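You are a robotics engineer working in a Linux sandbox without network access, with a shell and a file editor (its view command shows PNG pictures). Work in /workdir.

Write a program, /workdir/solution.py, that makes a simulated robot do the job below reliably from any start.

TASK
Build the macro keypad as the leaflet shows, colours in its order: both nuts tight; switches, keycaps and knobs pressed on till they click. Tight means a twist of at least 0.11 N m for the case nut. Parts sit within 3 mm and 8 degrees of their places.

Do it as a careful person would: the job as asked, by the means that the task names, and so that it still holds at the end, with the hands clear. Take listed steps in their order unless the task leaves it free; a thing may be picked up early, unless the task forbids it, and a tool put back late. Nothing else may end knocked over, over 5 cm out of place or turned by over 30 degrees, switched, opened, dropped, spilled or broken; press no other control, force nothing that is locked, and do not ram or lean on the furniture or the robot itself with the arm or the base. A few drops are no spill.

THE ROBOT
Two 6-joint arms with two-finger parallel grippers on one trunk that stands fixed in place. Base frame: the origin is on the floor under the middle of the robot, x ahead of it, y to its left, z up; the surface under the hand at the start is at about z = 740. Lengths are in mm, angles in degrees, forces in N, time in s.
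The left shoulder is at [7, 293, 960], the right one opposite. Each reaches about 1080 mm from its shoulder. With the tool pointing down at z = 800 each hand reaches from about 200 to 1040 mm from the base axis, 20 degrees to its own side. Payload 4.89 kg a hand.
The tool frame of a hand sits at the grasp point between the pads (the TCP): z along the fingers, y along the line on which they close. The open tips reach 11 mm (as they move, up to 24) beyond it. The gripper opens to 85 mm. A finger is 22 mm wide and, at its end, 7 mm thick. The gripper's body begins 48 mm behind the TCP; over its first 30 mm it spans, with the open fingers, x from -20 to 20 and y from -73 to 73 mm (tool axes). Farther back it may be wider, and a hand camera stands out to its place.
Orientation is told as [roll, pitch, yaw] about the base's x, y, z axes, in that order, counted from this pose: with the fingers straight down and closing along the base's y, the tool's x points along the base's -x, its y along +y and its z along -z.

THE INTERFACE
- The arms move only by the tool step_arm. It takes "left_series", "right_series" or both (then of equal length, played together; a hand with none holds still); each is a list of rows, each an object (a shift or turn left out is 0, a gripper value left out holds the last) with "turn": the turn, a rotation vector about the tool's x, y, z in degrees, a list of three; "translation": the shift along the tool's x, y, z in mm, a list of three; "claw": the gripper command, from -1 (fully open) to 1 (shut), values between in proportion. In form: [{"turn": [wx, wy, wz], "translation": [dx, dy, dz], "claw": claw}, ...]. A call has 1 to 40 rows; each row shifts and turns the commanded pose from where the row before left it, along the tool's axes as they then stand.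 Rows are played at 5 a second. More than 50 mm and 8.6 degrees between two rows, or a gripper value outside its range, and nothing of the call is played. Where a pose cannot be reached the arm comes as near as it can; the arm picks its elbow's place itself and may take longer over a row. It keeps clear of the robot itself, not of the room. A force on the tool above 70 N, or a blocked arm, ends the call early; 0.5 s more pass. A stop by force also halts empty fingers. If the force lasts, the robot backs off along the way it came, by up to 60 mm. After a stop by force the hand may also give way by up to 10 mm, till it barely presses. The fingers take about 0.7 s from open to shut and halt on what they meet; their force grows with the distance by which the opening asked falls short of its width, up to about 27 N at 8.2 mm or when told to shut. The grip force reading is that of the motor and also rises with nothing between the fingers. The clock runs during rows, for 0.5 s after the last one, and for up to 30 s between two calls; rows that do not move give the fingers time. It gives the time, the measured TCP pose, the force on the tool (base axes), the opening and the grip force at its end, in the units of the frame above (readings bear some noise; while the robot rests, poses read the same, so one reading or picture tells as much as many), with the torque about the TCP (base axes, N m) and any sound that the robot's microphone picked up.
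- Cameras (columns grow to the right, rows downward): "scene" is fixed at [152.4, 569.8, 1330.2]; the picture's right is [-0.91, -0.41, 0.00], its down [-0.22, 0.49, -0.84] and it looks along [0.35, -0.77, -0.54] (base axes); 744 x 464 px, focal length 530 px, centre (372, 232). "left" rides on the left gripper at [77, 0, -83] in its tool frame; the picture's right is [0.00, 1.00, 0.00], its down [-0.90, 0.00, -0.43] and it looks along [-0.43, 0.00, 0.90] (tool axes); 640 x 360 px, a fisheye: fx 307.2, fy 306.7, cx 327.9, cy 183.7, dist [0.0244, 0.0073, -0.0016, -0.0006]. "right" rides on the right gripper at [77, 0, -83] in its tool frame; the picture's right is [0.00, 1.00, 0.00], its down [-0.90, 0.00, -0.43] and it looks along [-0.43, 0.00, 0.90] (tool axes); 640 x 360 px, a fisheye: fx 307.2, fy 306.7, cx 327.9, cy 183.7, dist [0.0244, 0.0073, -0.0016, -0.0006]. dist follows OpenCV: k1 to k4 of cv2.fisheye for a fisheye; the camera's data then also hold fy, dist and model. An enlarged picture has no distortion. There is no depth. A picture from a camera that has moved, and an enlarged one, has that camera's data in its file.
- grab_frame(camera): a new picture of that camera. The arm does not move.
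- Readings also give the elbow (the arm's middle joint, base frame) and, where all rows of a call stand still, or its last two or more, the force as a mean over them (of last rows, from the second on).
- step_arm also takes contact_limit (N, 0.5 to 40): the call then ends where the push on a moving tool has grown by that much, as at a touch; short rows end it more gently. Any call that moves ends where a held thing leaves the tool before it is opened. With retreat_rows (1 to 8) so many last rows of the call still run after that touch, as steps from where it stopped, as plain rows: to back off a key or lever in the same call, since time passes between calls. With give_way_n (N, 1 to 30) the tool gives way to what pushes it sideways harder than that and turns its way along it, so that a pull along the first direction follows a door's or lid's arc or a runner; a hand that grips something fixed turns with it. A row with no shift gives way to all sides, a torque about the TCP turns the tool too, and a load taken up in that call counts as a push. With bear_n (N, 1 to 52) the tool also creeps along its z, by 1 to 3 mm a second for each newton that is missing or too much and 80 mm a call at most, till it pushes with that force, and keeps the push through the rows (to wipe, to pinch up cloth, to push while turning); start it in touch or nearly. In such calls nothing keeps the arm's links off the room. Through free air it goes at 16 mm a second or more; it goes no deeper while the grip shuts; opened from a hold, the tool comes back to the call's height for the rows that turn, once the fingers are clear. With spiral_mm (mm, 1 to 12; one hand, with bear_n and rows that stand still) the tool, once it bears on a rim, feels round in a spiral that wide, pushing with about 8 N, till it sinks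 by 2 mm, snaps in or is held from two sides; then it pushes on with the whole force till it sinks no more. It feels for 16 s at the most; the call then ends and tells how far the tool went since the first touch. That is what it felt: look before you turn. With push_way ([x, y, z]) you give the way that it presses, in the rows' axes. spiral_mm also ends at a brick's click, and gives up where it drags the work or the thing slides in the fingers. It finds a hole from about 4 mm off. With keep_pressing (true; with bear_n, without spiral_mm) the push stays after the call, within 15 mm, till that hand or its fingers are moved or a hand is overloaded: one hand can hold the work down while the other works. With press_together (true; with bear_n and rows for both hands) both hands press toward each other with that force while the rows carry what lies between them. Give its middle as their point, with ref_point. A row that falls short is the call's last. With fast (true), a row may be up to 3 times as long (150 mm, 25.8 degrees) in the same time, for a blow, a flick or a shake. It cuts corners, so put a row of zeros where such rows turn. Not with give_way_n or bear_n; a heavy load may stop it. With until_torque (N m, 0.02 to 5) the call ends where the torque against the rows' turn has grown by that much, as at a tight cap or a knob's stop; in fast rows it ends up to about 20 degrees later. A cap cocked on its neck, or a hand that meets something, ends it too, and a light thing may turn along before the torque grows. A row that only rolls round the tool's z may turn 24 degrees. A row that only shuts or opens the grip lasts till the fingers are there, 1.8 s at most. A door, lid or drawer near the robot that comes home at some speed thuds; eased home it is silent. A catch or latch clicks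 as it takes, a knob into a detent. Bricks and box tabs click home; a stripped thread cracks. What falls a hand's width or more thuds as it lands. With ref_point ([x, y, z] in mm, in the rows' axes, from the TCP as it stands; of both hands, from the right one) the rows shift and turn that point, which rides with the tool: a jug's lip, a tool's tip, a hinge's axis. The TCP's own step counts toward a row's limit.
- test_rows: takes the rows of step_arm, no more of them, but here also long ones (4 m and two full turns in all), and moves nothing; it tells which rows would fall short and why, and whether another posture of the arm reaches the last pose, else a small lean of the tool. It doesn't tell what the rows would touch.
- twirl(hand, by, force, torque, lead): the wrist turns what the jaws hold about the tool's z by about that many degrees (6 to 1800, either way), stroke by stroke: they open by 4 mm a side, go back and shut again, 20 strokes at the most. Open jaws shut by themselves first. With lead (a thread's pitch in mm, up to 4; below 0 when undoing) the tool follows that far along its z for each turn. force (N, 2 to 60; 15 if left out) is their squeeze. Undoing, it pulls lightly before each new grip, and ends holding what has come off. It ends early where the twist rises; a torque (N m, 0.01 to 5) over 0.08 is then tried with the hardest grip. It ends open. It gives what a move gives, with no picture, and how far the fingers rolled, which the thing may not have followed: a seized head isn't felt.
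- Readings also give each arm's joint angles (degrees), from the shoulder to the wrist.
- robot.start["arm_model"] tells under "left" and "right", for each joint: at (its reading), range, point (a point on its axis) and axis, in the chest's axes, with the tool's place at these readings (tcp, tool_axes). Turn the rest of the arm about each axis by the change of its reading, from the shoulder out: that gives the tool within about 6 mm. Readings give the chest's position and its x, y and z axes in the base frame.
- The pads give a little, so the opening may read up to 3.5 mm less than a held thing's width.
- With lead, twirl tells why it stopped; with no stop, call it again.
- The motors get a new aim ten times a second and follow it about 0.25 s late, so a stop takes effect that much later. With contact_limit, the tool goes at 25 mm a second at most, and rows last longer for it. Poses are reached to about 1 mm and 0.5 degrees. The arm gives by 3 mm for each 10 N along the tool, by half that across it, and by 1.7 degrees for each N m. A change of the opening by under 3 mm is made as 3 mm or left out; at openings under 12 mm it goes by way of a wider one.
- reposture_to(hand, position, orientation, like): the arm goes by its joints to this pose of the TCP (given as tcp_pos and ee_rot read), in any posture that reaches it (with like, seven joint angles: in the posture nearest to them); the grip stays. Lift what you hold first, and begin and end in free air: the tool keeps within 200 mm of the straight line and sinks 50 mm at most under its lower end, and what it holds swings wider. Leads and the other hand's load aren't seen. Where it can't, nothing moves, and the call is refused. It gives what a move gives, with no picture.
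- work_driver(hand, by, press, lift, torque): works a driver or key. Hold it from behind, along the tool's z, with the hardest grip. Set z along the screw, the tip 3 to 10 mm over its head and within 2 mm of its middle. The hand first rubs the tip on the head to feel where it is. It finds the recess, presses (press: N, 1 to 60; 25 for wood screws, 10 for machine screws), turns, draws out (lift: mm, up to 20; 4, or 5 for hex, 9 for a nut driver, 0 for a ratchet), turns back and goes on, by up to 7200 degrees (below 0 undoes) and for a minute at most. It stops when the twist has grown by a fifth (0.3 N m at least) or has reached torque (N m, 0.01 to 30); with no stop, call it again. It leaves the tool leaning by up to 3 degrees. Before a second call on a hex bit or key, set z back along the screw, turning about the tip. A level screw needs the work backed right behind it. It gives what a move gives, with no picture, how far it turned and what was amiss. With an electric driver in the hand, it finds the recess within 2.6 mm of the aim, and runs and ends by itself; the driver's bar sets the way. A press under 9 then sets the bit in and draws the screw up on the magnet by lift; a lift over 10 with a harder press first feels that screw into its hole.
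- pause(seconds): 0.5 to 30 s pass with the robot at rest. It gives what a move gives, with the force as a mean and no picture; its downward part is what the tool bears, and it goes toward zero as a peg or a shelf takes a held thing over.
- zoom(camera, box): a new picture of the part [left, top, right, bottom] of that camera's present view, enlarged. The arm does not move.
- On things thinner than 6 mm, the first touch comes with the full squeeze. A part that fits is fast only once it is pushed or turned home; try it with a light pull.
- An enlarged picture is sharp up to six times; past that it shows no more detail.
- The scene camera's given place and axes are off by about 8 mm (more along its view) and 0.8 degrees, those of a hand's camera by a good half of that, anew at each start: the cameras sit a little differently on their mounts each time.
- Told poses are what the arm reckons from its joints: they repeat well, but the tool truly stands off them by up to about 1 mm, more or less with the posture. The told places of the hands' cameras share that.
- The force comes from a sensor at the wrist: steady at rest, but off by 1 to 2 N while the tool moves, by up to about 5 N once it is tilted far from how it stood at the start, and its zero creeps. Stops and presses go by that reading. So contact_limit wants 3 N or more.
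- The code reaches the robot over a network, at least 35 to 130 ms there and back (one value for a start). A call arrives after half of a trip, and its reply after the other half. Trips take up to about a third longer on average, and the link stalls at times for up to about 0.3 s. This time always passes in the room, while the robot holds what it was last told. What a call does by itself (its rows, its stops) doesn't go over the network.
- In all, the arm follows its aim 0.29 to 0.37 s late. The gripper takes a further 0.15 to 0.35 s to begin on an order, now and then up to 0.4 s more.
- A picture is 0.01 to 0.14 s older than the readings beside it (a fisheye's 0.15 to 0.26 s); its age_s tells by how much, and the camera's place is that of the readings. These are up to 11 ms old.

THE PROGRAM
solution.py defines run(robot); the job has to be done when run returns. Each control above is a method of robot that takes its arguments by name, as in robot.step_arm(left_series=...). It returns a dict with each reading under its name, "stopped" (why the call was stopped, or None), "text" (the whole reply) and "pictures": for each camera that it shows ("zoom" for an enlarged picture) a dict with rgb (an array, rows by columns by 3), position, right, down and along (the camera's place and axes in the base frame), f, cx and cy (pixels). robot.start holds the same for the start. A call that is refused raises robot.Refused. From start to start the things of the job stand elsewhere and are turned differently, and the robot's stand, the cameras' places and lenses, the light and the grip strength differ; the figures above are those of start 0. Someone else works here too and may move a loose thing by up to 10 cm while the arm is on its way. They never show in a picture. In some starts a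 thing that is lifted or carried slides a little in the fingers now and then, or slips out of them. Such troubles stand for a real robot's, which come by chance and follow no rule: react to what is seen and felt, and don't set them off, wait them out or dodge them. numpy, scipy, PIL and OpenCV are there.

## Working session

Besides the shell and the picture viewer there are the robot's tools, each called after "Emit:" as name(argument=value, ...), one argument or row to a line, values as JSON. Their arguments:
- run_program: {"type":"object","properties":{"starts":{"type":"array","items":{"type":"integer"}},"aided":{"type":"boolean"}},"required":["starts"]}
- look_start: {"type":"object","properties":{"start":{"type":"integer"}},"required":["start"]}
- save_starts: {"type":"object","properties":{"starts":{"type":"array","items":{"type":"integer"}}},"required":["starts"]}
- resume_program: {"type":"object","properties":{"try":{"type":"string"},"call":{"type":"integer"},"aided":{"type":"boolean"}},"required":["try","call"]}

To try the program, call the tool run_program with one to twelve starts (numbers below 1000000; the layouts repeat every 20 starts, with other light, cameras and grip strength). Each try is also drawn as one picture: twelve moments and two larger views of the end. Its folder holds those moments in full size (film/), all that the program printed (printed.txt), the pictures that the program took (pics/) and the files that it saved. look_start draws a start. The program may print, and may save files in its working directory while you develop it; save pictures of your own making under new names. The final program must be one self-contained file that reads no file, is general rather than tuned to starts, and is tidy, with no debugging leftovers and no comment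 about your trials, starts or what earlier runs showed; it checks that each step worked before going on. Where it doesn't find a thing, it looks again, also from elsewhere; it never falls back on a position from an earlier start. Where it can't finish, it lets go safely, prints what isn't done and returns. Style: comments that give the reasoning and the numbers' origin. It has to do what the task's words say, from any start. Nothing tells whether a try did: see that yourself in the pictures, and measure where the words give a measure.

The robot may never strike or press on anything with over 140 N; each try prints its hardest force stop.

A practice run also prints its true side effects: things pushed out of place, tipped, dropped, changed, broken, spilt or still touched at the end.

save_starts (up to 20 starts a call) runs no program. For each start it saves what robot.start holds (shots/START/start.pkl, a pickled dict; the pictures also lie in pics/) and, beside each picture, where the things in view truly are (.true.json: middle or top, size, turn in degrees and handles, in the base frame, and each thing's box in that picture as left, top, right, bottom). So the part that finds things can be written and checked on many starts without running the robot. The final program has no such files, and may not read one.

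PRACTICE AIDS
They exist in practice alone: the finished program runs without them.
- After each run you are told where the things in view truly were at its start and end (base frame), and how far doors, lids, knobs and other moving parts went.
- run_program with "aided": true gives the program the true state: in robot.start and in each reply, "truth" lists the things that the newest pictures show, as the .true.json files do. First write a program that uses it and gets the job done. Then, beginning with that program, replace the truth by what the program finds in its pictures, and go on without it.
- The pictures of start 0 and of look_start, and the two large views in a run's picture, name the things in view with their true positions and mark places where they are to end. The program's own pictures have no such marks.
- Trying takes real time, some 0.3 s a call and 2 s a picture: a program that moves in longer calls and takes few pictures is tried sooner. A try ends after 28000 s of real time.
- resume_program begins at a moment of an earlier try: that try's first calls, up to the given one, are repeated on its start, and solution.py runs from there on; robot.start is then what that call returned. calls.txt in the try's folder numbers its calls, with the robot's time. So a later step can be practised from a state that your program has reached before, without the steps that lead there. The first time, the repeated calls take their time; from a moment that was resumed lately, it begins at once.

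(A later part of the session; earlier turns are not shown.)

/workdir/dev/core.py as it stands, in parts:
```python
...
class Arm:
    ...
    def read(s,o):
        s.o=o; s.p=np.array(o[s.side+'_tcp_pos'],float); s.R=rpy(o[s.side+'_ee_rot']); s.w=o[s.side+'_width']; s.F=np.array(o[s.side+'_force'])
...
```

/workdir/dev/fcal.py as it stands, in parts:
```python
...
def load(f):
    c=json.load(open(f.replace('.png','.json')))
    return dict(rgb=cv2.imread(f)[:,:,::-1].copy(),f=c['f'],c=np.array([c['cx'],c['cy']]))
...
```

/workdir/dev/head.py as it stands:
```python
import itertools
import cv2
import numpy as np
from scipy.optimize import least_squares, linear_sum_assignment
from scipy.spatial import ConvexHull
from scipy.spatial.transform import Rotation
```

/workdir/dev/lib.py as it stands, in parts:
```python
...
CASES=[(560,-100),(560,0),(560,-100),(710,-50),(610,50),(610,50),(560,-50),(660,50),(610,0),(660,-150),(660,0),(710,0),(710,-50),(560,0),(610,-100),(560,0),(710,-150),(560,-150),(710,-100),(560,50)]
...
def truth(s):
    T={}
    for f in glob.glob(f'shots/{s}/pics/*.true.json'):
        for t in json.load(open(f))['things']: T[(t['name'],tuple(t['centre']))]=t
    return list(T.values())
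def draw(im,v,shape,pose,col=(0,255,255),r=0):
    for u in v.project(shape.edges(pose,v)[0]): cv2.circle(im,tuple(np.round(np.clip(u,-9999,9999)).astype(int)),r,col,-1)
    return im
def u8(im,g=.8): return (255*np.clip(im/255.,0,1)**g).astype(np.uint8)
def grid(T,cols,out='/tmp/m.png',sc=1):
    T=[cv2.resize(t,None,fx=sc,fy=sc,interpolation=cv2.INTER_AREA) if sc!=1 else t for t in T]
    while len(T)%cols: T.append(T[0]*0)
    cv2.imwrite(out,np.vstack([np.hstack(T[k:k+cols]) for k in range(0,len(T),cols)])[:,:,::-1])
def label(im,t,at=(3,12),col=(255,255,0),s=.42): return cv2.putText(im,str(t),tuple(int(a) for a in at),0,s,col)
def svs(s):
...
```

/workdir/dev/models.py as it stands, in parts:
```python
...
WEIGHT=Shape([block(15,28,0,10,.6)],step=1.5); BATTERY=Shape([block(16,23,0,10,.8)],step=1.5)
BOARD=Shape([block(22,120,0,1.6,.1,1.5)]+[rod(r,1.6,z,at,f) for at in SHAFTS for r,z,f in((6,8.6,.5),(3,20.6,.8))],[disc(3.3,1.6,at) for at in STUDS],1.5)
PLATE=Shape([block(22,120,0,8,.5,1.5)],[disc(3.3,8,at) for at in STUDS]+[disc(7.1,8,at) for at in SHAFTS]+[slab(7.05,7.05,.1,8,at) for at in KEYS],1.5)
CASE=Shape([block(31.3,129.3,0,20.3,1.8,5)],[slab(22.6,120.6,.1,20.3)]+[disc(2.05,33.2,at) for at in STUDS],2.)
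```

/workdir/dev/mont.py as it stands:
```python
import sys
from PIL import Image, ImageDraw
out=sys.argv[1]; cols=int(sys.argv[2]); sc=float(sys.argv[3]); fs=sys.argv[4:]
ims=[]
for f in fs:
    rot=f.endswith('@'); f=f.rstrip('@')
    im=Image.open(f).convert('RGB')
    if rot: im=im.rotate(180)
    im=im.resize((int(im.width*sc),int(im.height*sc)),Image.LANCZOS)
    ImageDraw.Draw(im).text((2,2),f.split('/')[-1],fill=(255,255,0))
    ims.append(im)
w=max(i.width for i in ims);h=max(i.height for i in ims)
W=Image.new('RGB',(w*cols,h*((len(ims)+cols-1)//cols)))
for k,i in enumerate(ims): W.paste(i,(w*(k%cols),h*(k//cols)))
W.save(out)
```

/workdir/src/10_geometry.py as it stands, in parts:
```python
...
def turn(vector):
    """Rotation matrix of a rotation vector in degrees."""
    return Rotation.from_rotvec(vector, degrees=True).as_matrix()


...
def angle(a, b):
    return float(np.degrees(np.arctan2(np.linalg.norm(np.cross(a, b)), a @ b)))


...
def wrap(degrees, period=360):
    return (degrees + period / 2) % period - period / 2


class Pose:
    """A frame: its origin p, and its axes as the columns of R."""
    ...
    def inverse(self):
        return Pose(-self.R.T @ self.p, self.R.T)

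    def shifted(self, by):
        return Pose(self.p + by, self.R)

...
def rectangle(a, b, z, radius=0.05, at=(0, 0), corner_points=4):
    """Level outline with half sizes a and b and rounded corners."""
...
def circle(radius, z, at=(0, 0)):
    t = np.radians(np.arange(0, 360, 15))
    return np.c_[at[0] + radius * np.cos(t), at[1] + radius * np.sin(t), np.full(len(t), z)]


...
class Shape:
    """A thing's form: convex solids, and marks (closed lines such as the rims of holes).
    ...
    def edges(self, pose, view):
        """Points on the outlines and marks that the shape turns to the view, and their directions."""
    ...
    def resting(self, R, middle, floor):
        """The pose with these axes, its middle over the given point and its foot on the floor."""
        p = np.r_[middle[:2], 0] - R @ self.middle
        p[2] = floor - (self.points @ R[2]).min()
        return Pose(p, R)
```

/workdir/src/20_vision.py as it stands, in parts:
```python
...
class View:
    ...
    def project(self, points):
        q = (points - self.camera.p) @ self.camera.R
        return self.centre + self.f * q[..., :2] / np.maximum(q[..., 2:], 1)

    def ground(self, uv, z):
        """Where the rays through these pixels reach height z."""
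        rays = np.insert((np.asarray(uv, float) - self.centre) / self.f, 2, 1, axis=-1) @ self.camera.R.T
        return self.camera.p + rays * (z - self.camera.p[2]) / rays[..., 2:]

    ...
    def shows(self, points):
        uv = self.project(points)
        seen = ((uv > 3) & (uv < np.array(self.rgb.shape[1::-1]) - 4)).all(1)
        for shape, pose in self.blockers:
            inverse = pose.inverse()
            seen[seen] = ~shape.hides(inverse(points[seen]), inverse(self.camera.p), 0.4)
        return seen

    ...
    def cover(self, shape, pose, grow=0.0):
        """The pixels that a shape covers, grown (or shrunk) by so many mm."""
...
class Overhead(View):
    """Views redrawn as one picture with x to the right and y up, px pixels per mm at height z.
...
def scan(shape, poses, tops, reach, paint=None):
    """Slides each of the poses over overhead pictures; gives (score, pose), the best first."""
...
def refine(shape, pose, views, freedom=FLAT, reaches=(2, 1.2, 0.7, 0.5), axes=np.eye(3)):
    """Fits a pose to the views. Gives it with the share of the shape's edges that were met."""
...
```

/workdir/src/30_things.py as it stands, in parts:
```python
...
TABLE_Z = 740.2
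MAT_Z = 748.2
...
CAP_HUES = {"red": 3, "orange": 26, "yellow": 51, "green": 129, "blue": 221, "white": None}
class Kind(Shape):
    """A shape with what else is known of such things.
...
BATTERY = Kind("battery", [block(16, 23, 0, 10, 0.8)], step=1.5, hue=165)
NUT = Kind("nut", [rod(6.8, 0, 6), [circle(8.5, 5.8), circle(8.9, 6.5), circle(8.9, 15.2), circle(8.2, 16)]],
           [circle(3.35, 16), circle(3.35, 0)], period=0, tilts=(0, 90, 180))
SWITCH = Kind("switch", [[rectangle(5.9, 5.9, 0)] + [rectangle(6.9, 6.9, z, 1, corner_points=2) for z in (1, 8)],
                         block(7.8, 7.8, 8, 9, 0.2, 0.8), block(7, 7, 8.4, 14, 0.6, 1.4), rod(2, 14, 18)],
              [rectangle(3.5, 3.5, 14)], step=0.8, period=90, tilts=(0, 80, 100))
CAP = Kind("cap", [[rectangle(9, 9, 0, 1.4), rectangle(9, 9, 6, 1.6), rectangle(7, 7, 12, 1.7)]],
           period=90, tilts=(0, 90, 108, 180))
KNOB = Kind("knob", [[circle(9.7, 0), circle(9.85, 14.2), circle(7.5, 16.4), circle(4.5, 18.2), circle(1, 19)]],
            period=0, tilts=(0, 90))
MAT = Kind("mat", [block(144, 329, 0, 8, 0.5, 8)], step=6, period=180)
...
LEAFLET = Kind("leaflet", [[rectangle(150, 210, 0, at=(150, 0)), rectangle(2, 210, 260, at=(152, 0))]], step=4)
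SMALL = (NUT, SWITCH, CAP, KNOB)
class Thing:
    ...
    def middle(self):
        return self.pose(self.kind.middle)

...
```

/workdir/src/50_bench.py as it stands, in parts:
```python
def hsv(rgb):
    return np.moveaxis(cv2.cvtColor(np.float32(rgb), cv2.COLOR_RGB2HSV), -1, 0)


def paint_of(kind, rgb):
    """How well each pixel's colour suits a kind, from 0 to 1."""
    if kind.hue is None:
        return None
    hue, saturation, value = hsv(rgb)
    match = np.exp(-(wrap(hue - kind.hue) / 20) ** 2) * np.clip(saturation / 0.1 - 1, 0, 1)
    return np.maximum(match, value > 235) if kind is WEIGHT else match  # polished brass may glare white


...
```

View /tmp/m.png

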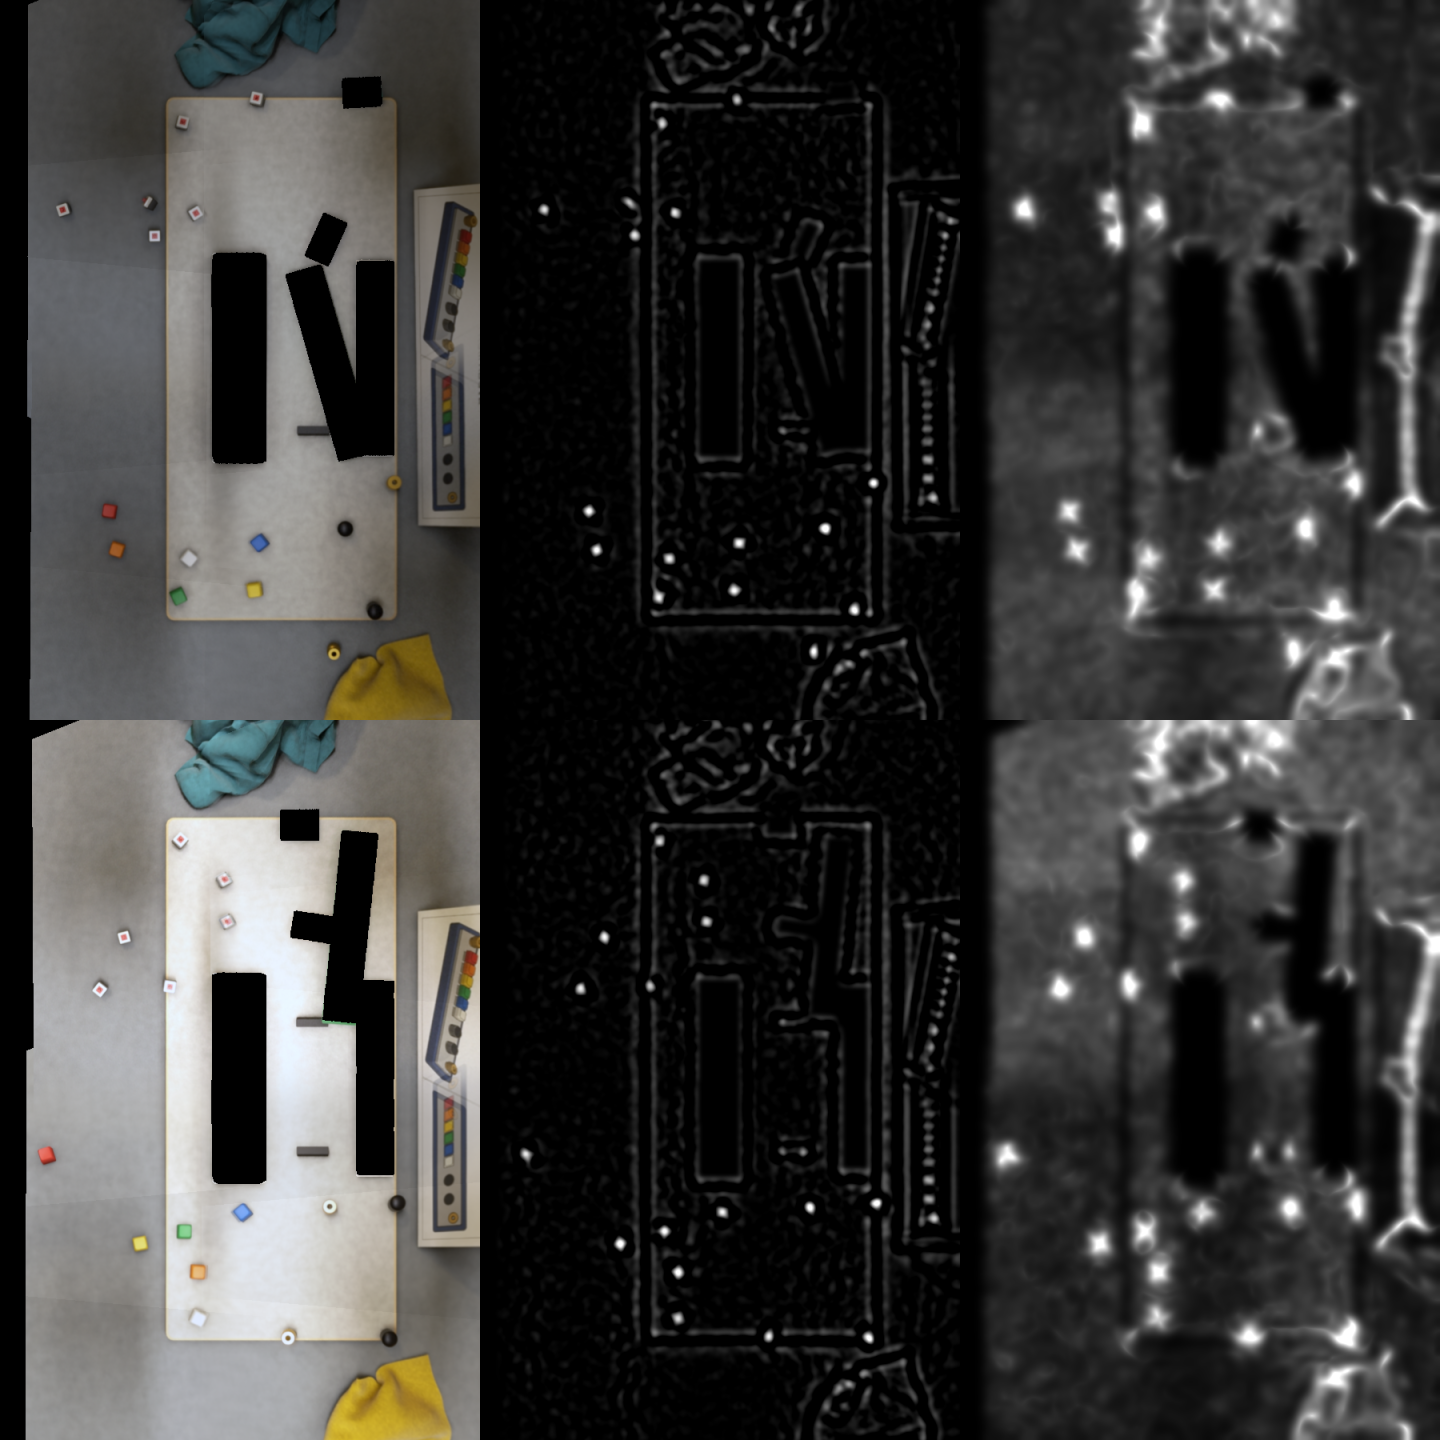

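```bash
cd /workdir; cat >> src/50_bench.py <<'E'


def lying_poses(kind, middle, floor):
    """For each way a small part can lie: its poses, ten degrees of turn apart."""
    for tilt in kind.tilts:
        period = kind.period if tilt in (0, 180) else 360
        yield [kind.resting(turn(Z * yaw) @ turn(Y * tilt), middle, floor) for yaw in range(0, period or 1, 10)]


def colour_of(kind, pose, views):
    """The pixels that show a part, and the brightness around it."""
    inside = np.vstack([view.rgb[view.cover(kind, pose, -1)] for view in views])
    around = np.vstack([view.rgb[view.cover(kind, pose, 8) & ~view.cover(kind, pose, 3)] for view in views])
    return inside, np.median(around.max(1))


def small_spots(top):
    """Where edges close round something of about 18 mm, the clearest first."""
    y, x = np.mgrid[-16:17, -16:17] / top.px
    r = np.hypot(x, y) + 1e-9
    ring = np.exp(-((r - 9) / 3.5) ** 2)
    ring /= ring.sum() * r ** 2
    score = (cv2.filter2D(top.grain[..., 0], -1, ring * (x * x - y * y))
             + cv2.filter2D(top.grain[..., 1], -1, ring * 2 * x * y))
    rows, columns = np.nonzero((score > 0.27) & (score == cv2.dilate(score, np.ones((25, 25)))) & top.clear)
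    order = np.argsort(-score[rows, columns])
    return top.ground(np.c_[columns, rows][order], top.z), score[rows, columns][order]
E
cat > /tmp/t.py <<'E'
exec(open('/workdir/dev/lib.py').read())
NM={'brass weight':WEIGHT,'battery pack':BATTERY,'circuit board':BOARD,'switch plate':PLATE}
OUT=[]
for s in map(int,sys.argv[2:]):
    V=svs(s); c=np.array(CASES[s],float)
    K=[(CASE,Pose([c[0]-1.5,c[1]+3,MAT_Z])),(LEAFLET,Pose([c[0]+228,c[1]+4,TABLE_Z]))]+[(NM[t['name']],Pose([*t['centre'][:2],t['foot_top_z'][0]],turn(Z*(t['yaw']+90)))) for t in truth(s) if t['name'] in NM]
    for v in V: v.blockers+=K
    top=Overhead(V,c,(300,450),756,1)
    h,sat,val=hsv(top.rgb); rag=cv2.dilate(cv2.morphologyEx(np.uint8((sat>.25)&top.clear),cv2.MORPH_OPEN,np.ones((36,36))),np.ones((9,9)))
    top.clear&=rag==0
    for P,sc in zip(*small_spots(top)):
        floor=MAT_Z if abs(P[0]-c[0]-53)<144 and abs(P[1]-c[1]-3)<329 else TABLE_Z
        ring=P+circle(12,0)
        Vs=sorted([v for v in V if v.shows(ring).mean()>.7],key=lambda v:angle(v.camera.p-P,Z))
        if not Vs: continue
        Vs=Vs[:1]+[v for v in Vs[1:] if np.linalg.norm(v.camera.p-Vs[0].camera.p)>20][:1]
        tops=[Overhead([v],P,28,floor+8,1.5) for v in Vs]; res=[]
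        for k in SMALL:
            for t,poses in zip(k.tilts,lying_poses(k,P,floor)):
                a,p=scan(k,poses,tops,7)[0]; p,q=refine(k,p,Vs,FLAT,(1.5,1)); res.append((k.name,t,a,q,p.p,p.R))
        u=Vs[0].project(P); crop=cv2.getRectSubPix(Vs[0].rgb,(60,60),tuple(u))
        tr=min(truth(s),key=lambda t:np.linalg.norm((t['centre']-P)[:2])); tr=tr if np.linalg.norm((tr['centre']-P)[:2])<12 else None
        OUT.append(dict(s=s,P=P,sc=sc,res=res,crop=crop,tr=tr,nv=len(Vs)))
pickle.dump(OUT,open(sys.argv[1],'wb'))
E
export OMP_NUM_THREADS=1 OPENBLAS_NUM_THREADS=1; time (python3 /tmp/t.py /tmp/a.pkl 0 1 2 3 4 5 6 7 8 9 & python3 /tmp/t.py /tmp/b.pkl 10 11 12 13 14 15 16 17 18 19 ; wait)
cat > /tmp/u.py <<'E'
exec(open('/workdir/dev/lib.py').read())
O=pickle.load(open('/tmp/a.pkl','rb'))+pickle.load(open('/tmp/b.pkl','rb')); T=[]
for s in range(20):
    row=[]
    for o in [o for o in O if o['s']==s][:20]:
        b=max(o['res'],key=lambda r:r[2]+r[3]); im=cv2.resize(u8(o['crop']),(80,80))
        label(im,f"{b[0][:3]}{b[1]}",(1,10),(0,0,255),.4); label(im,f"{o['sc']*100:.0f} {b[2]*100:.0f} {b[3]*100:.0f}",(1,77),(0,0,255),.4); row.append(im)
    T+=row+[np.zeros((80,80,3),np.uint8)]*(20-len(row))
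grid(T,20)
E
python3 /tmp/u.py
```

```text
real	1m50.690s
user	3m35.542s
sys	0m0.794s
```

View /tmp/m.png

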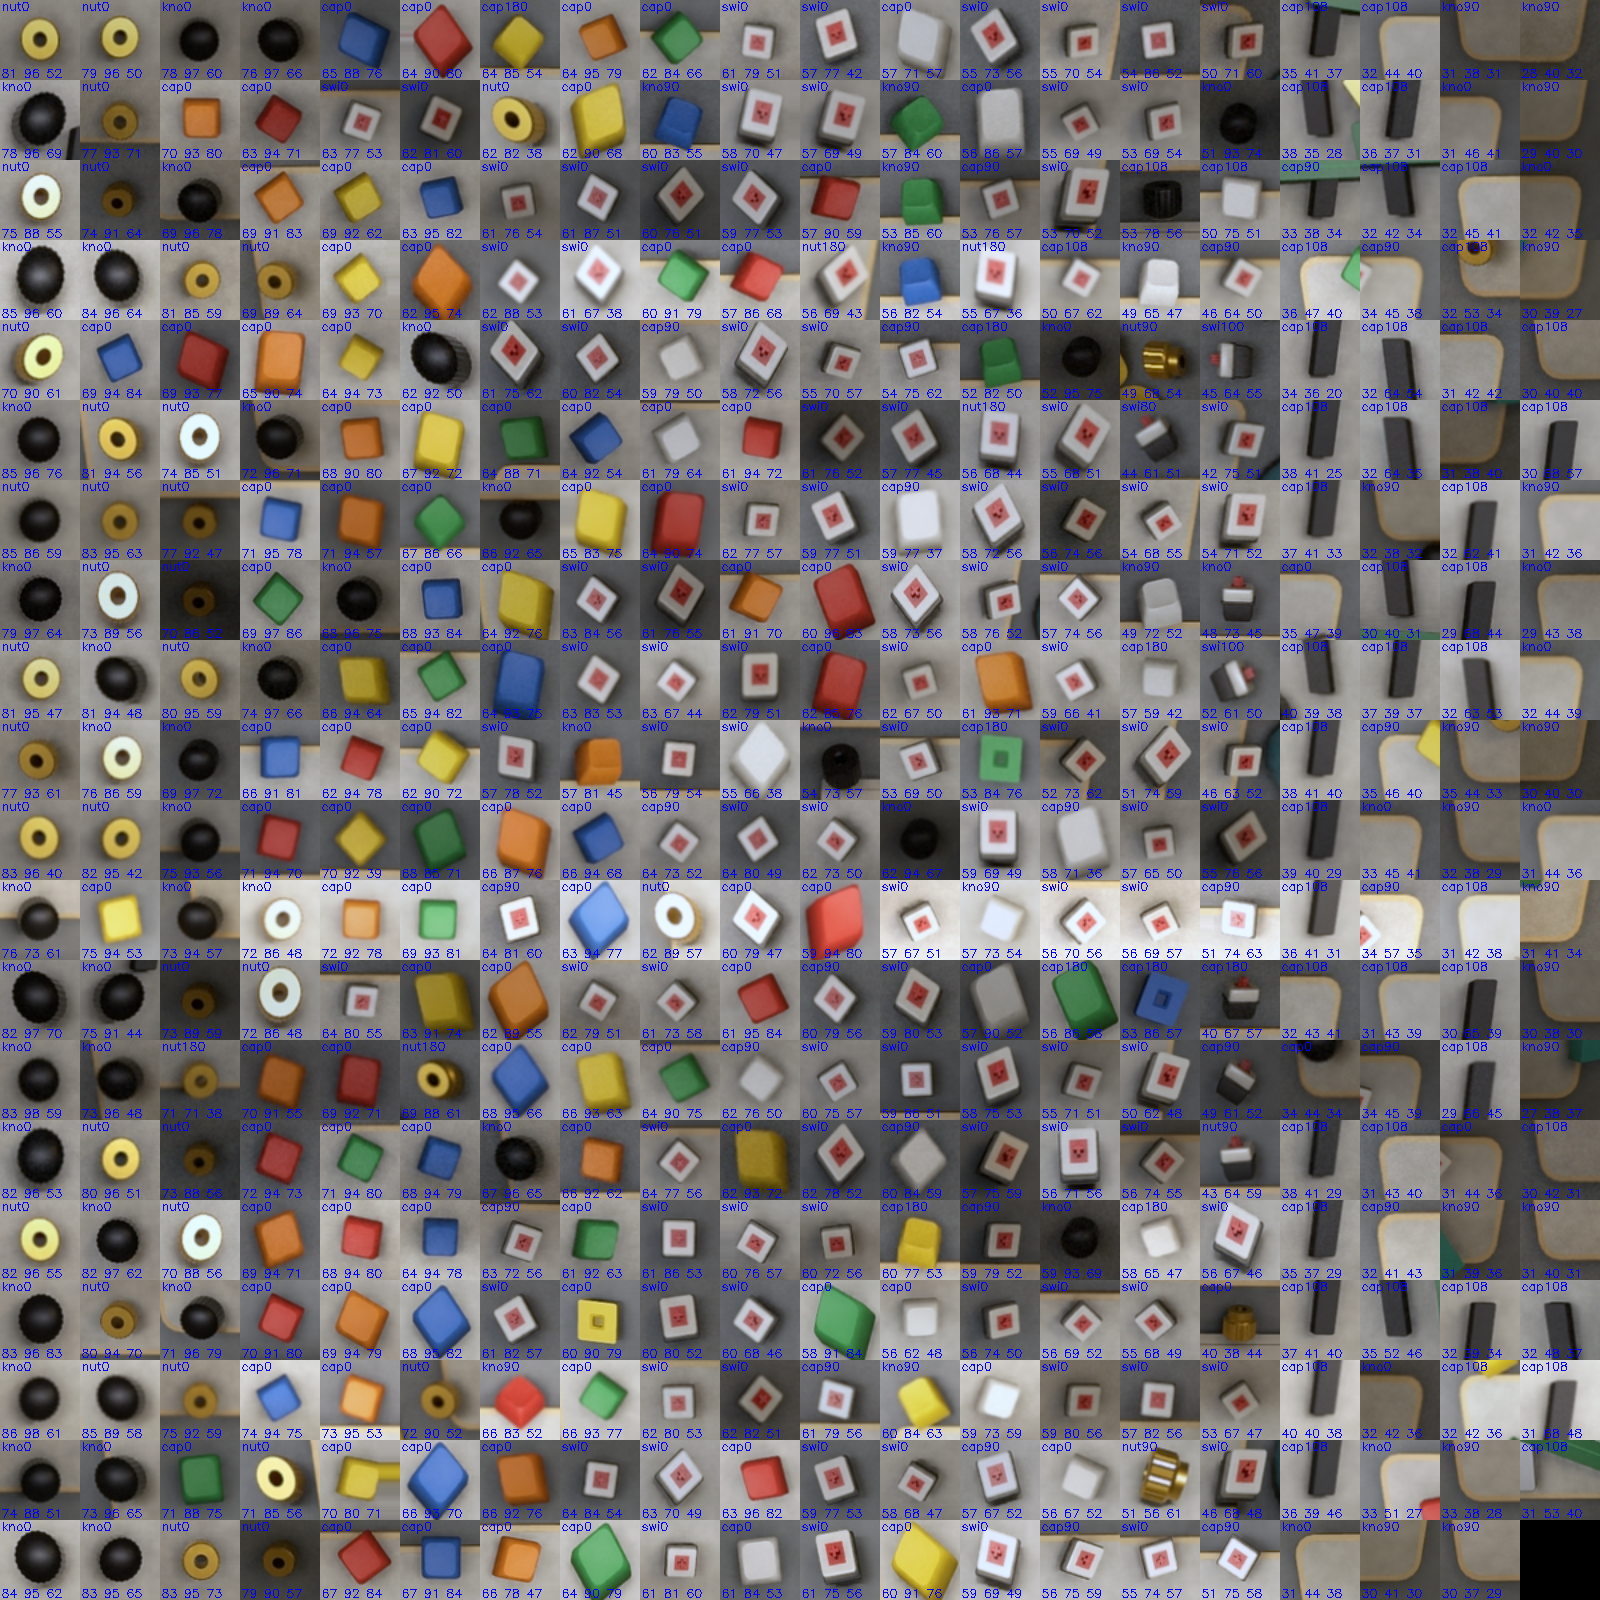

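```bash
cd /workdir
python3 - <<'E'
s=open('/workdir/src/30_things.py').read()
s=s.replace('''rectangle(7, 7, 12, 1.7)]],
           period=90''','''rectangle(7, 7, 12, 1.7)]],
           [rectangle(2.9, 2.9, 0)], period=90''')
s=s.replace("period=90, tilts=(0, 80, 100))","period=90, tilts=(0, 80, 100, 140))")
s+='''def combined(things):
    """One shape, in the frame of the first thing, for things that are put together."""
    frame = things[0].pose.inverse()
    solids, marks, walls = ([(frame * thing.pose)(points) for thing in things for points in getattr(thing.kind, part)]
                            for part in ("solids", "marks", "walls"))
    return Kind("keypad", [[solid] for solid in solids], marks, 1.5, [[wall] for wall in walls], hue=CASE.hue)


'''
open('/workdir/src/30_things.py','w').write(s)
E
cat > src/35_finding.py <<'E'
# ---------------------------------------------------------------------------------------------
# Finding and telling apart the things in pictures.
# ---------------------------------------------------------------------------------------------

def hsv(rgb):
    """Hue in degrees, saturation from 0 to 1 and brightness of each pixel."""
    pixels = cv2.cvtColor(np.float32(rgb).reshape(1, -1, 3), cv2.COLOR_RGB2HSV)
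    return np.moveaxis(pixels.reshape(np.shape(rgb)), -1, 0)


def paint_of(kind, rgb):
    """How well each pixel's colour suits a kind, from 0 to 1."""
    if kind.hue is None:
        return None
    hue, saturation, value = hsv(rgb)
    match = np.exp(-(wrap(hue - kind.hue) / 20) ** 2) * np.clip(saturation / 0.1 - 1, 0, 1)
    return np.maximum(match, value > 225) if kind is WEIGHT else match  # polished brass may glare white


def pixels_of(kind, pose, views):
    """The colours in which the views show a thing."""
    colours = []
    for view in views:
        mask = view.cover(kind, pose, -1)
        for shape, place in view.blockers:
            mask &= ~view.cover(shape, place)
        colours.append(view.rgb[mask])
    return np.vstack(colours + [np.zeros((1, 3))])


def find_large(kind, views, middle, floor, reach, yaws=None, freedom=FLAT):
    """The best fit of a large, roughly level thing within reach of a point, and its quality."""
    long = kind.radius > 100
    z = floor + (0 if kind is LEAFLET else kind.solids[0][:, 2].max())
    top = Overhead(views, middle, np.add(reach, min(kind.radius, 130)), z, 0.4 if long else 0.7)
    ends = (0, 180) if yaws is None and long else (0,)
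    if yaws is None:
        yaws = np.arange(0, 180, 2.5 if long else 6)  # steps of about 3 mm at the thing's ends
    poses = [Pose([*middle[:2], floor], turn(Z * yaw)) for yaw in yaws]
    rough = scan(kind, poses, [top], reach, paint_of(kind, top.rgb))[0][1]
    # Seen from straight above a thing has no sides, so the true views have the last word.
    views = [view for view in views if view.shows(kind.edges(rough, view)[0]).mean() > 0.15]
    tops = [Overhead([view], rough.p, kind.radius + 15, z, 0.7) for view in views]
    fits = [(rough, 0.0)]
    for end in ends if views else ():
        poses = [rough * Pose(R=turn(Z * (end + step * 120 / kind.radius))) for step in (-1, 0, 1)]
        fits.append(refine(kind, scan(kind, poses, tops, 12)[0][1], views, freedom, (3, 2, 1.5, 1)))
    return max(fits, key=lambda fit: fit[1])


def small_spots(top):
    """Where edges close round something of about 18 mm across, the clearest first."""
    y, x = np.mgrid[-16:17, -16:17] / top.px
    r = np.hypot(x, y) + 1e-9
    ring = np.exp(-((r - 9) / 3.5) ** 2)
    ring /= ring.sum() * r ** 2
    score = (cv2.filter2D(top.grain[..., 0], -1, ring * (x * x - y * y))
             + cv2.filter2D(top.grain[..., 1], -1, ring * 2 * x * y))
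    # A whole outline scores 0.4 to 0.9; one corner of something larger about 0.3.
    rows, columns = np.nonzero((score > 0.33) & (score == cv2.dilate(score, np.ones((25, 25)))) & top.clear)
    order = np.argsort(-score[rows, columns])
    return top.ground(np.c_[columns, rows][order], top.z)


def likely_kinds(top, spot):
    """The small kinds that the colours at a spot allow."""
    rows, columns = np.indices(top.clear.shape)
    u, v = top.project(spot)
    distance = np.hypot(columns - u, rows - v) / top.px
    hue, saturation, value = hsv(top.rgb[(distance < 10) & top.clear])
    inner = distance[(distance < 10) & top.clear] < 7
    around = np.median(top.rgb[(distance > 14) & (distance < 22) & top.clear].max(1))
    vivid = (saturation > 0.3) & (value > 0.3 * around)
    red = vivid & (np.abs(wrap(hue)) < 14)
    if vivid[inner].mean() > 0.6:
        brassy = 20 < np.median(hue[vivid & inner]) < 62  # as are the orange and the yellow cap
        return [CAP, NUT] if brassy else [CAP, SWITCH] if red[inner].mean() < 0.75 and red.any() else [CAP]
    if red.mean() > 0.01:
        return [SWITCH]
    if np.median(value[inner]) < 0.6 * around:
        return [KNOB, SWITCH, NUT]
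    return [CAP, NUT, SWITCH]


def cap_colour(pose, views):
    hue, saturation, _ = hsv(np.median(pixels_of(CAP, pose, views), axis=0))
    if saturation < 0.25:
        return "white"
    return min((name for name in CAP_HUES if name != "white"), key=lambda name: abs(wrap(hue - CAP_HUES[name])))


def misfit_of_colours(kind, pose, views):
    """A penalty for colours that don't go with a kind: only a cap is all of one colour."""
    pixels = pixels_of(kind, pose, views)
    return pixels
E
cat > /tmp/t.py <<'E'
exec(open('/workdir/dev/lib.py').read())
NM={'brass weight':WEIGHT,'battery pack':BATTERY,'circuit board':BOARD,'switch plate':PLATE}
O=pickle.load(open('/tmp/a.pkl','rb'))+pickle.load(open('/tmp/b.pkl','rb')); F=[]
for s in range(20):
    V=svs(s)
    for n,o in enumerate([o for o in O if o['s']==s][:18]):
        P=o['P']; ring=P+circle(12,0)
        v=sorted([v for v in V if v.shows(ring).mean()>.7],key=lambda v:angle(v.camera.p-P,Z))[0]
        top=Overhead([v],P,28,756,1.5)
        rows,cols=np.indices(top.clear.shape); u,w=top.project(P); d=np.hypot(cols-u,rows-w)/top.px
        h,sa,va=hsv(top.rgb); ar=np.median(va[(d>14)&(d<22)&top.clear]); i=d<6.5; m=d<10
        vivid=(sa>.3)&(va>.3*ar); red=vivid&(np.abs(wrap(h))<14)
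        b=max(o['res'],key=lambda r:r[2]+r[3])
        name=o['tr']['name'].split()[0]+('*' if o['tr']['tilt']>10 else '') if o['tr'] else ('junk' if n>=16 else 'knob' if np.median(va[i])<.62*ar else 'blue' if vivid[i].mean()>.6 and h[i].mean()>180 else 'white' if vivid[i].mean()<.1 else '?')
        lo,me,hi=np.percentile(va[i],[5,50,95])
        F.append((name,s,n,vivid[i].mean(),red[m].mean(),me/ar,lo/hi,np.median(h[i]),np.median(sa[i])))
import collections
for k in sorted(set(f[0] for f in F)):
    a=np.array([f[3:] for f in F if f[0]==k]); print(k.ljust(8),len(a),*[np.percentile(a[:,i],[0,5,95,100]).round(2 if i!=4 else 0) for i in range(6)])
print([f[1:3] for f in F if f[0]=='?'])
E
python3 /tmp/t.py
```

```text
blue     20 [1. 1. 1. 1.] [0. 0. 0. 0.] [1.02 1.04 1.85 1.87] [0.54 0.74 0.95 0.96] [219. 220. 222. 222.] [0.55 0.63 0.76 0.77]
case     36 [0.14 0.18 1.   1.  ] [0. 0. 0. 0.] [0.91 1.01 1.72 2.28] [0.07 0.1  0.39 0.41] [ 34.  36. 180. 215.] [0.07 0.1  0.89 0.89]
case*    4 [0.8  0.82 1.   1.  ] [0. 0. 0. 0.] [0.76 0.84 1.84 1.87] [0.11 0.15 0.46 0.47] [36. 37. 43. 44.] [0.7  0.71 0.87 0.88]
green    15 [1. 1. 1. 1.] [0. 0. 0. 0.] [0.86 0.86 1.45 1.47] [0.79 0.85 0.94 0.94] [125. 127. 131. 132.] [0.42 0.45 0.53 0.53]
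green*   5 [1. 1. 1. 1.] [0. 0. 0. 0.] [1.11 1.12 1.42 1.43] [0.61 0.63 0.91 0.92] [128. 128. 131. 131.] [0.49 0.51 0.63 0.63]
junk     40 [0.   0.   0.   0.11] [0. 0. 0. 0.] [0.28 0.28 1.82 1.88] [0.2  0.24 0.96 0.96] [ 13.  26. 306. 322.] [0.01 0.02 0.19 0.23]
keypad   113 [0.06 0.26 0.47 0.48] [0.02 0.11 0.19 0.2 ] [0.99 1.08 2.23 2.48] [0.21 0.35 0.76 0.79] [  4.   6. 327. 348.] [0.07 0.08 0.26 0.29]
keypad*  7 [0.   0.   0.2  0.22] [0.01 0.02 0.09 0.09] [0.48 0.5  1.42 1.43] [0.11 0.12 0.24 0.27] [ 33.  33. 193. 219.] [0.03 0.04 0.11 0.12]
knob     40 [0.   0.   0.03 0.03] [0. 0. 0. 0.] [0.11 0.12 0.26 0.31] [0.08 0.1  0.24 0.25] [ 23.  26. 245. 267.] [0.07 0.08 0.26 0.36]
orange   19 [1. 1. 1. 1.] [0. 0. 0. 0.] [1.13 1.22 2.33 2.48] [0.9  0.91 0.98 0.99] [24. 24. 32. 34.] [0.55 0.59 0.82 0.83]
orange*  1 [1. 1. 1. 1.] [0. 0. 0. 0.] [1.87 1.87 1.87 1.87] [0.84 0.84 0.84 0.84] [28. 28. 28. 28.] [0.87 0.87 0.87 0.87]
red      19 [1. 1. 1. 1.] [0.91 0.93 0.97 0.99] [1.07 1.1  2.05 2.1 ] [0.87 0.88 0.95 0.96] [2. 2. 4. 6.] [0.66 0.67 0.76 0.77]
red*     1 [1. 1. 1. 1.] [1. 1. 1. 1.] [1.48 1.48 1.48 1.48] [0.92 0.92 0.92 0.92] [5. 5. 5. 5.] [0.79 0.79 0.79 0.79]
white    20 [0. 0. 0. 0.] [0. 0. 0. 0.] [1.28 1.3  2.44 2.5 ] [0.81 0.85 0.96 0.97] [ 28.  37. 256. 261.] [0.01 0.01 0.11 0.14]
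yellow   16 [1. 1. 1. 1.] [0. 0. 0. 0.] [1.23 1.24 2.47 2.57] [0.8  0.84 0.98 0.99] [45. 47. 55. 57.] [0.55 0.65 0.83 0.83]
yellow*  4 [1. 1. 1. 1.] [0. 0. 0. 0.] [1.68 1.73 2.19 2.21] [0.66 0.69 0.96 0.97] [48. 49. 55. 56.] [0.68 0.69 0.84 0.85]
[]
```

```bash
cd /workdir; python3 - <<'E'
s=open('/workdir/src/35_finding.py').read()
i=s.index('def likely_kinds')
s=s[:i]+'''def likely_kinds(top, spot):
    """The small kinds that the colours at a spot allow, each with a bonus for its score."""
    rows, columns = np.indices(top.clear.shape)
    u, v = top.project(spot)
    distance = np.where(top.clear, np.hypot(columns - u, rows - v) / top.px, 99)
    inner, outer = distance < 6.5, (distance > 14) & (distance < 22)
    if inner.sum() < 20 or outer.sum() < 20:
        return {}
    hue, saturation, value = hsv(top.rgb)
    around = np.median(value[outer])
    vivid = (saturation > 0.3) & (value > 0.3 * around)
    darkest, middle, brightest = np.percentile(value[inner], [5, 50, 95])
    red = (vivid & (np.abs(wrap(hue)) < 14))[distance < 10].mean()
    if 0.008 < red < 0.4:  # the red stem is a small part of a switch
        return {SWITCH: 0}
    if middle < 0.4 * around:
        return {KNOB: 0, SWITCH: -0.1}
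    even = 0.5 * (darkest / brightest - 0.5)  # a cap is of one shade; a nut has a bore and gleams
    if vivid[inner].mean() < 0.6:
        return {CAP: even, NUT: -even, SWITCH: -0.1 - even}
    return {CAP: even, NUT: -even} if 20 < np.median(hue[inner]) < 62 else {CAP: 0}


def cap_colour(pose, views):
    hue, saturation, _ = hsv(np.median(pixels_of(CAP, pose, views), axis=0))
    if saturation < 0.25:
        return "white"
    return min((name for name in CAP_HUES if name != "white"), key=lambda name: abs(wrap(hue - CAP_HUES[name])))


def lying_poses(kind, spot, floor):
    """For each way in which a small part can lie flat: its poses, ten degrees of turn apart."""
    for tilt in kind.tilts:
        period = kind.period if tilt in (0, 180) else 360
        yield [kind.resting(turn(Z * yaw) @ turn(Y * tilt), spot, floor) for yaw in range(0, period or 1, 10)]


def leaning_poses(kind, spot, floor):
    """For each of a few slants: the poses of a small part that leans on something."""
    for tilt in (22, 45, 65, 135, 158):
        yield [kind.resting(turn(Z * way) @ turn(Y * tilt) @ turn(Z * spin), spot, floor)
               for way in range(0, 360, 30) for spin in range(0, kind.period or 1, 22)]


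def identify(views, spot, floors, closely=False):
    """The small part at a spot and its score (over 1 if real). Only close views show a slant."""
    px = 2.0 if closely else 1.5
    tops = [Overhead([view], spot, 30, spot[2], px) for view in views]
    reaches = (1.5, 1, 0.7, 0.5) if closely else (1.5, 1)
    fits = []
    for kind, bonus in likely_kinds(tops[0], spot).items():
        for floor in floors:
            for poses in lying_poses(kind, spot, floor):
                score, pose = scan(kind, poses, tops, 7)[0]
                pose, quality = refine(kind, pose, views, FLAT, reaches)
                fits.append((score + quality + bonus, bonus, kind, pose))
    if not fits:
        return None, 0.0
    best, bonus, kind, pose = max(fits, key=lambda fit: fit[0])
    if closely:
        rough = [scan(kind, poses, tops, 6)[0] for poses in leaning_poses(kind, spot, min(floors))]
        for _, start in sorted(rough, key=lambda result: -result[0])[:3] + [(0, pose)]:
            loose, quality = refine(kind, start, views, FREE, (3, 2) + reaches)
            score = scan(kind, [loose], tops, 0)[0][0] + quality + bonus - 0.12  # more freedom always fits better
            if score > best:
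                best, pose = score, loose
    return Thing(kind, pose, cap_colour(pose, views) if kind is CAP else None), best


'''
open('/workdir/src/35_finding.py','w').write(s)
E
cat > src/50_bench.py <<'E'
# ---------------------------------------------------------------------------------------------
# The bench: what is known to lie where, and how much room there is.
# ---------------------------------------------------------------------------------------------

class Bench:
    def __init__(self):
        self.case = None
        self.things = []  # the loose parts
        self.built = []  # (thing, its pose in the case's frame) for the parts that are in place
        self.mat = self.leaflet = None
        self.map = self.clutter = None  # an overhead picture, and the depth (mm) inside other things

    def keypad(self):
        """The case with all that is in it, as one thing."""
        parts = [Thing(CASE, Pose())] + [Thing(thing.kind, pose) for thing, pose in self.built]
        return Thing(combined(parts), self.case)

    def read(self, views, middle):
        """Makes the list of things anew from survey pictures taken around the given point."""
        def hide(shape, pose):
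            for view in views:
                view.blockers.append((shape, pose))

        self.things = []
        self.map = Overhead(views, middle, (360, 500), MAT_Z + 8, 1.0)
        if self.mat is None:  # mat and leaflet stand square to the bench, the leaflet behind the mat
            square = np.arange(-8, 9.0)
            self.mat = find_large(MAT, views, middle, TABLE_Z, (130, 200), square)[0]
            self.leaflet = find_large(LEAFLET, views, self.mat((144 + 45, 0, 0)), TABLE_Z, (35, 120), square)[0]
        hide(LEAFLET, self.leaflet.shifted(X * 12))  # its pictures look like parts; its foot may touch one
        shape = self.keypad().kind
        pose, quality = find_large(shape, views, middle, MAT_Z, (250, 350))
        if quality < 0.2:
            raise Trouble("the case can't be seen")
        self.case = pose
        hide(shape, pose)
        rags = self.find_rags(views, middle)
        for kind in (BOARD, PLATE, BATTERY, WEIGHT):
            if not any(thing.kind is kind for thing, _ in self.built):
                thing = self.find_part(kind, views, middle)
                if thing:
                    self.things.append(thing)
                    hide(kind, thing.pose)
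        top = Overhead(views, middle, (360, 500), MAT_Z + 8, 1.0)
        for spot in small_spots(top):
            thing = self.find_small(views, spot)
            if thing:
                self.things.append(thing)
        self.find_clutter(top, rags)

    def find_rags(self, views, middle):
        """Coloured patches wider than any part. They are kept out of the search for parts."""
        top = Overhead(views, middle, (360, 500), MAT_Z + 8, 1.0)
        coloured = np.uint8((hsv(top.rgb)[1] > 0.25) & top.clear)
        cores = cv2.morphologyEx(coloured, cv2.MORPH_OPEN, cv2.getStructuringElement(cv2.MORPH_ELLIPSE, (65, 65)))
        for outline in cv2.findContours(cores, cv2.RETR_EXTERNAL, cv2.CHAIN_APPROX_SIMPLE)[0]:
            rim = top.ground(cv2.approxPolyDP(cv2.convexHull(outline), 3, True)[:, 0], top.z)
            for view in views:
                view.blockers.append((Shape([[rim, rim - Z]]), Pose()))
        return cores > 0

    def find_part(self, kind, views, middle):
        """A large part, if it lies free enough to be sure of it."""
        if kind is BOARD:  # it lies on rests or on other parts, about 10 mm up and not quite level
            pose, quality = find_large(kind, views, middle, MAT_Z + 8, (320, 450), freedom=(10, 10, 6, 3, 5, 20))
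        else:
            pose, quality = find_large(kind, views, middle, MAT_Z, (320, 450))
        suits = 1 if kind.hue is None else paint_of(kind, pixels_of(kind, pose, views)).mean()
        outline = pose(kind.mark_points[0][0] if kind.marks else kind.points) + Z
        seen = np.any([view.shows(outline) for view in views], axis=0).mean()
        self.note = (kind.name, round(quality, 2), round(float(suits), 2), round(seen, 2))
        return Thing(kind, pose) if suits > 0.5 and quality > (0.2 if kind.hue else 0.35) else None

    def find_small(self, views, spot):
        views = sorted((view for view in views if view.shows(spot + circle(12, 0)).mean() > 0.6),
                       key=lambda view: angle(view.camera.p - spot, Z))
        if not views:
            return None
        other = [view for view in views if np.linalg.norm(view.camera.p - views[0].camera.p) > 20]
        thing, score = identify(views[:1] + other[:1], spot, self.floors(spot))
        if score < 0.95 or any(np.linalg.norm(thing.middle - known.middle) < 12 for known in self.things):
            return None
        thing.score = score
        return thing

    def find_clutter(self, top, rags):
        """Whatever else is coloured or dark, such as rags and the board's rests."""
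        _, saturation, value = hsv(top.rgb)
        usual = cv2.medianBlur(np.uint8(np.clip(hsv(self.map.rgb)[2], 0, 255)), 61)
        odd = ((saturation > 0.3) | (value < 0.5 * usual)) & top.clear
        for thing in self.things:
            odd &= ~self.map.cover(thing.kind, thing.pose, 6)
        odd = cv2.morphologyEx(np.uint8(odd), cv2.MORPH_OPEN, np.ones((6, 6))) | rags
        odd = cv2.morphologyEx(odd, cv2.MORPH_CLOSE, np.ones((9, 9)))
        self.clutter = cv2.distanceTransform(odd, cv2.DIST_L2, 5) - cv2.distanceTransform(1 - odd, cv2.DIST_L2, 5)

    def on_mat(self, points):
        """How far inside the mat's rim points are; negative outside."""
        return -(np.abs(self.mat.inverse()(points)[..., :2]) - MAT.points.max(0)[:2]).max(-1)

    def floors(self, point):
        """The heights on which something at this point may rest."""
        inside = self.on_mat(point)
        return [z for z, possible in ((MAT_Z, inside > -5), (TABLE_Z, inside < 5)) if possible]


E
cat >> src/30_things.py <<'E'
class Trouble(Exception):
    """A step didn't work; the text says what was seen or felt."""


E
cat > /tmp/t.py <<'E'
exec(open('/workdir/dev/lib.py').read())
import collections
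_fp=Bench.find_part
def fp(s,*a):
    r=_fp(s,*a); N.append(s.note+(bool(r),)); return r
Bench.find_part=fp
for s in map(int,sys.argv[1:]):
    V=svs(s); c=np.array(CASES[s],float); B=Bench(); t0=time.time(); N=[]
    B.read(V,np.r_[c+[20,0],0])
    C=collections.Counter(str(t) for t in B.things if t.kind in SMALL)
    exp=dict(nut=2,switch=6,knob=2,**{k+' cap':1 for k in CAP_HUES})
    print(s,round(time.time()-t0),(B.case.p[:2]-c).round(),round(B.case.yaw),(B.leaflet.p[:2]-c).round(),*[f'{n[0][:2]}{n[1]}/{n[2]}/{n[3]}'+('' if n[4] else '-') for n in N],{k:C[k] for k in exp if C[k]!=exp[k]},'min',round(min(t.score for t in B.things if t.kind in SMALL),2))
    im=u8(B.map.rgb); im[np.abs(B.clutter)<1.1]=(255,0,255)
    for t in B.things+[Thing(CASE,B.case),Thing(MAT,B.mat),Thing(LEAFLET,B.leaflet)]:
        draw(im,B.map,t.kind,t.pose)
        if t.kind in SMALL: label(im,f'{str(t)[:3]}{t.pose.tilt:.0f} {t.score:.1f}',B.map.project(t.middle)+[12,0],s=.5)
    cv2.imwrite(f'/tmp/map{s}.png',im[40:-40,40:-20,::-1]); pickle.dump(None,open('/dev/null','wb'))
E
export OMP_NUM_THREADS=1 OPENBLAS_NUM_THREADS=1; (python3 /tmp/t.py 0 1 2 3 4 5 6 7 8 9 > /tmp/a.txt 2>&1 & python3 /tmp/t.py 10 11 12 13 14 15 16 17 18 19 > /tmp/b.txt 2>&1; wait); cat /tmp/a.txt /tmp/b.txt
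```

```text
0 16 [-2.  3.] 0 [228.   2.] bo0.53/0.83/1.0 pl0.5/1.0/1.0 ba0.73/0.66/1.0 we0.53/0.89/0.88 {} min 1.21
1 16 [-2.  3.] 0 [227.   4.] bo0.56/0.85/1.0 pl0.43/1.0/1.0 ba0.56/0.87/0.88 we0.47/0.8/0.75 {} min 1.17
2 15 [-2.  3.] 0 [228.   3.] bo0.58/0.84/1.0 pl0.5/1.0/1.0 ba0.64/0.82/1.0 we0.68/0.54/1.0 {} min 1.13
3 18 [-1.  4.] 0 [227.   4.] bo0.57/0.88/1.0 pl0.47/1.0/1.0 ba0.54/0.77/1.0 we0.39/0.62/1.0 {'nut': 1, 'white cap': 3} min 1.03
4 15 [-2.  3.] 0 [228. -11.] bo0.45/0.71/1.0 pl0.45/1.0/1.0 ba0.64/0.84/1.0 we0.52/0.97/1.0 {'nut': 1, 'orange cap': 2} min 1.15
5 16 [-1.  4.] 0 [225.   9.] bo0.65/0.84/1.0 pl0.57/1.0/1.0 ba0.38/0.82/1.0 we0.6/0.96/0.75 {} min 1.04
6 15 [-1.  4.] 0 [228.  -5.] bo0.57/0.82/1.0 pl0.46/1.0/1.0 ba0.42/0.0/1.0- we0.54/0.88/1.0 {} min 1.23
7 17 [-2.  4.] 0 [228.   4.] bo0.67/0.85/1.0 pl0.61/1.0/1.0 ba0.74/0.68/1.0 we0.74/0.96/0.75 {'white cap': 2} min 1.1
8 18 [-2.  3.] 0 [228.   4.] bo0.53/0.85/1.0 pl0.22/1.0/1.0- ba0.55/0.85/1.0 we0.56/0.91/1.0 {} min 1.06
9 19 [-3.  4.] 0 [227.   3.] bo0.58/0.87/1.0 pl0.42/1.0/1.0 ba0.66/0.83/0.5 we0.6/0.92/1.0 {'white cap': 3} min 1.05
10 16 [-3.  3.] 0 [227.   3.] bo0.51/0.87/1.0 pl0.59/1.0/0.46 ba0.68/0.84/1.0 we0.53/0.89/1.0 {} min 1.16
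11 16 [-2.  2.] 0 [227.   3.] bo0.65/0.73/1.0 pl0.49/1.0/1.0 ba0.66/0.69/1.0 we0.61/0.99/0.69 {'white cap': 2} min 1.18
12 15 [-0.  4.] 0 [232.  19.] bo0.61/0.87/1.0 pl0.52/1.0/1.0 ba0.7/0.72/1.0 we0.61/0.87/1.0 {} min 1.03
13 15 [-1.  3.] 0 [225.   4.] bo0.58/0.86/1.0 pl0.45/1.0/1.0 ba0.23/0.85/1.0 we0.45/0.77/1.0 {'white cap': 3} min 0.99
14 16 [-1.  3.] 0 [229.   3.] bo0.61/0.88/1.0 pl0.53/1.0/1.0 ba0.56/0.83/1.0 we0.61/0.96/1.0 {} min 1.15
15 17 [-2.  3.] 0 [227.   4.] bo0.58/0.76/1.0 pl0.62/1.0/1.0 ba0.63/0.81/1.0 we0.54/0.97/0.75 {} min 1.13
16 17 [-1.  3.] 0 [229.  17.] bo0.58/0.78/1.0 pl0.57/1.0/1.0 ba0.5/0.0/1.0- we0.17/0.14/1.0- {'nut': 1, 'orange cap': 2} min 1.14
17 17 [-0.  3.] 0 [230.   3.] bo0.52/0.81/1.0 pl0.54/1.0/1.0 ba0.7/0.88/1.0 we0.39/0.84/1.0 {} min 1.1
18 20 [-3.  2.] 0 [227.   1.] bo0.59/0.84/1.0 pl0.39/1.0/1.0 ba0.6/0.86/1.0 we0.14/0.24/1.0- {'white cap': 2} min 1.0
19 16 [-2.  3.] 0 [228.   3.] bo0.5/0.86/1.0 pl0.47/1.0/1.0 ba0.64/0.76/1.0 we0.34/0.67/1.0 {} min 1.18
```

```bash
cd /workdir; python3 dev/mont.py /tmp/m.png 3 0.85 /tmp/map3.png /tmp/map4.png /tmp/map9.png /tmp/map13.png /tmp/map16.png /tmp/map18.png
```

```text
(no output)
```

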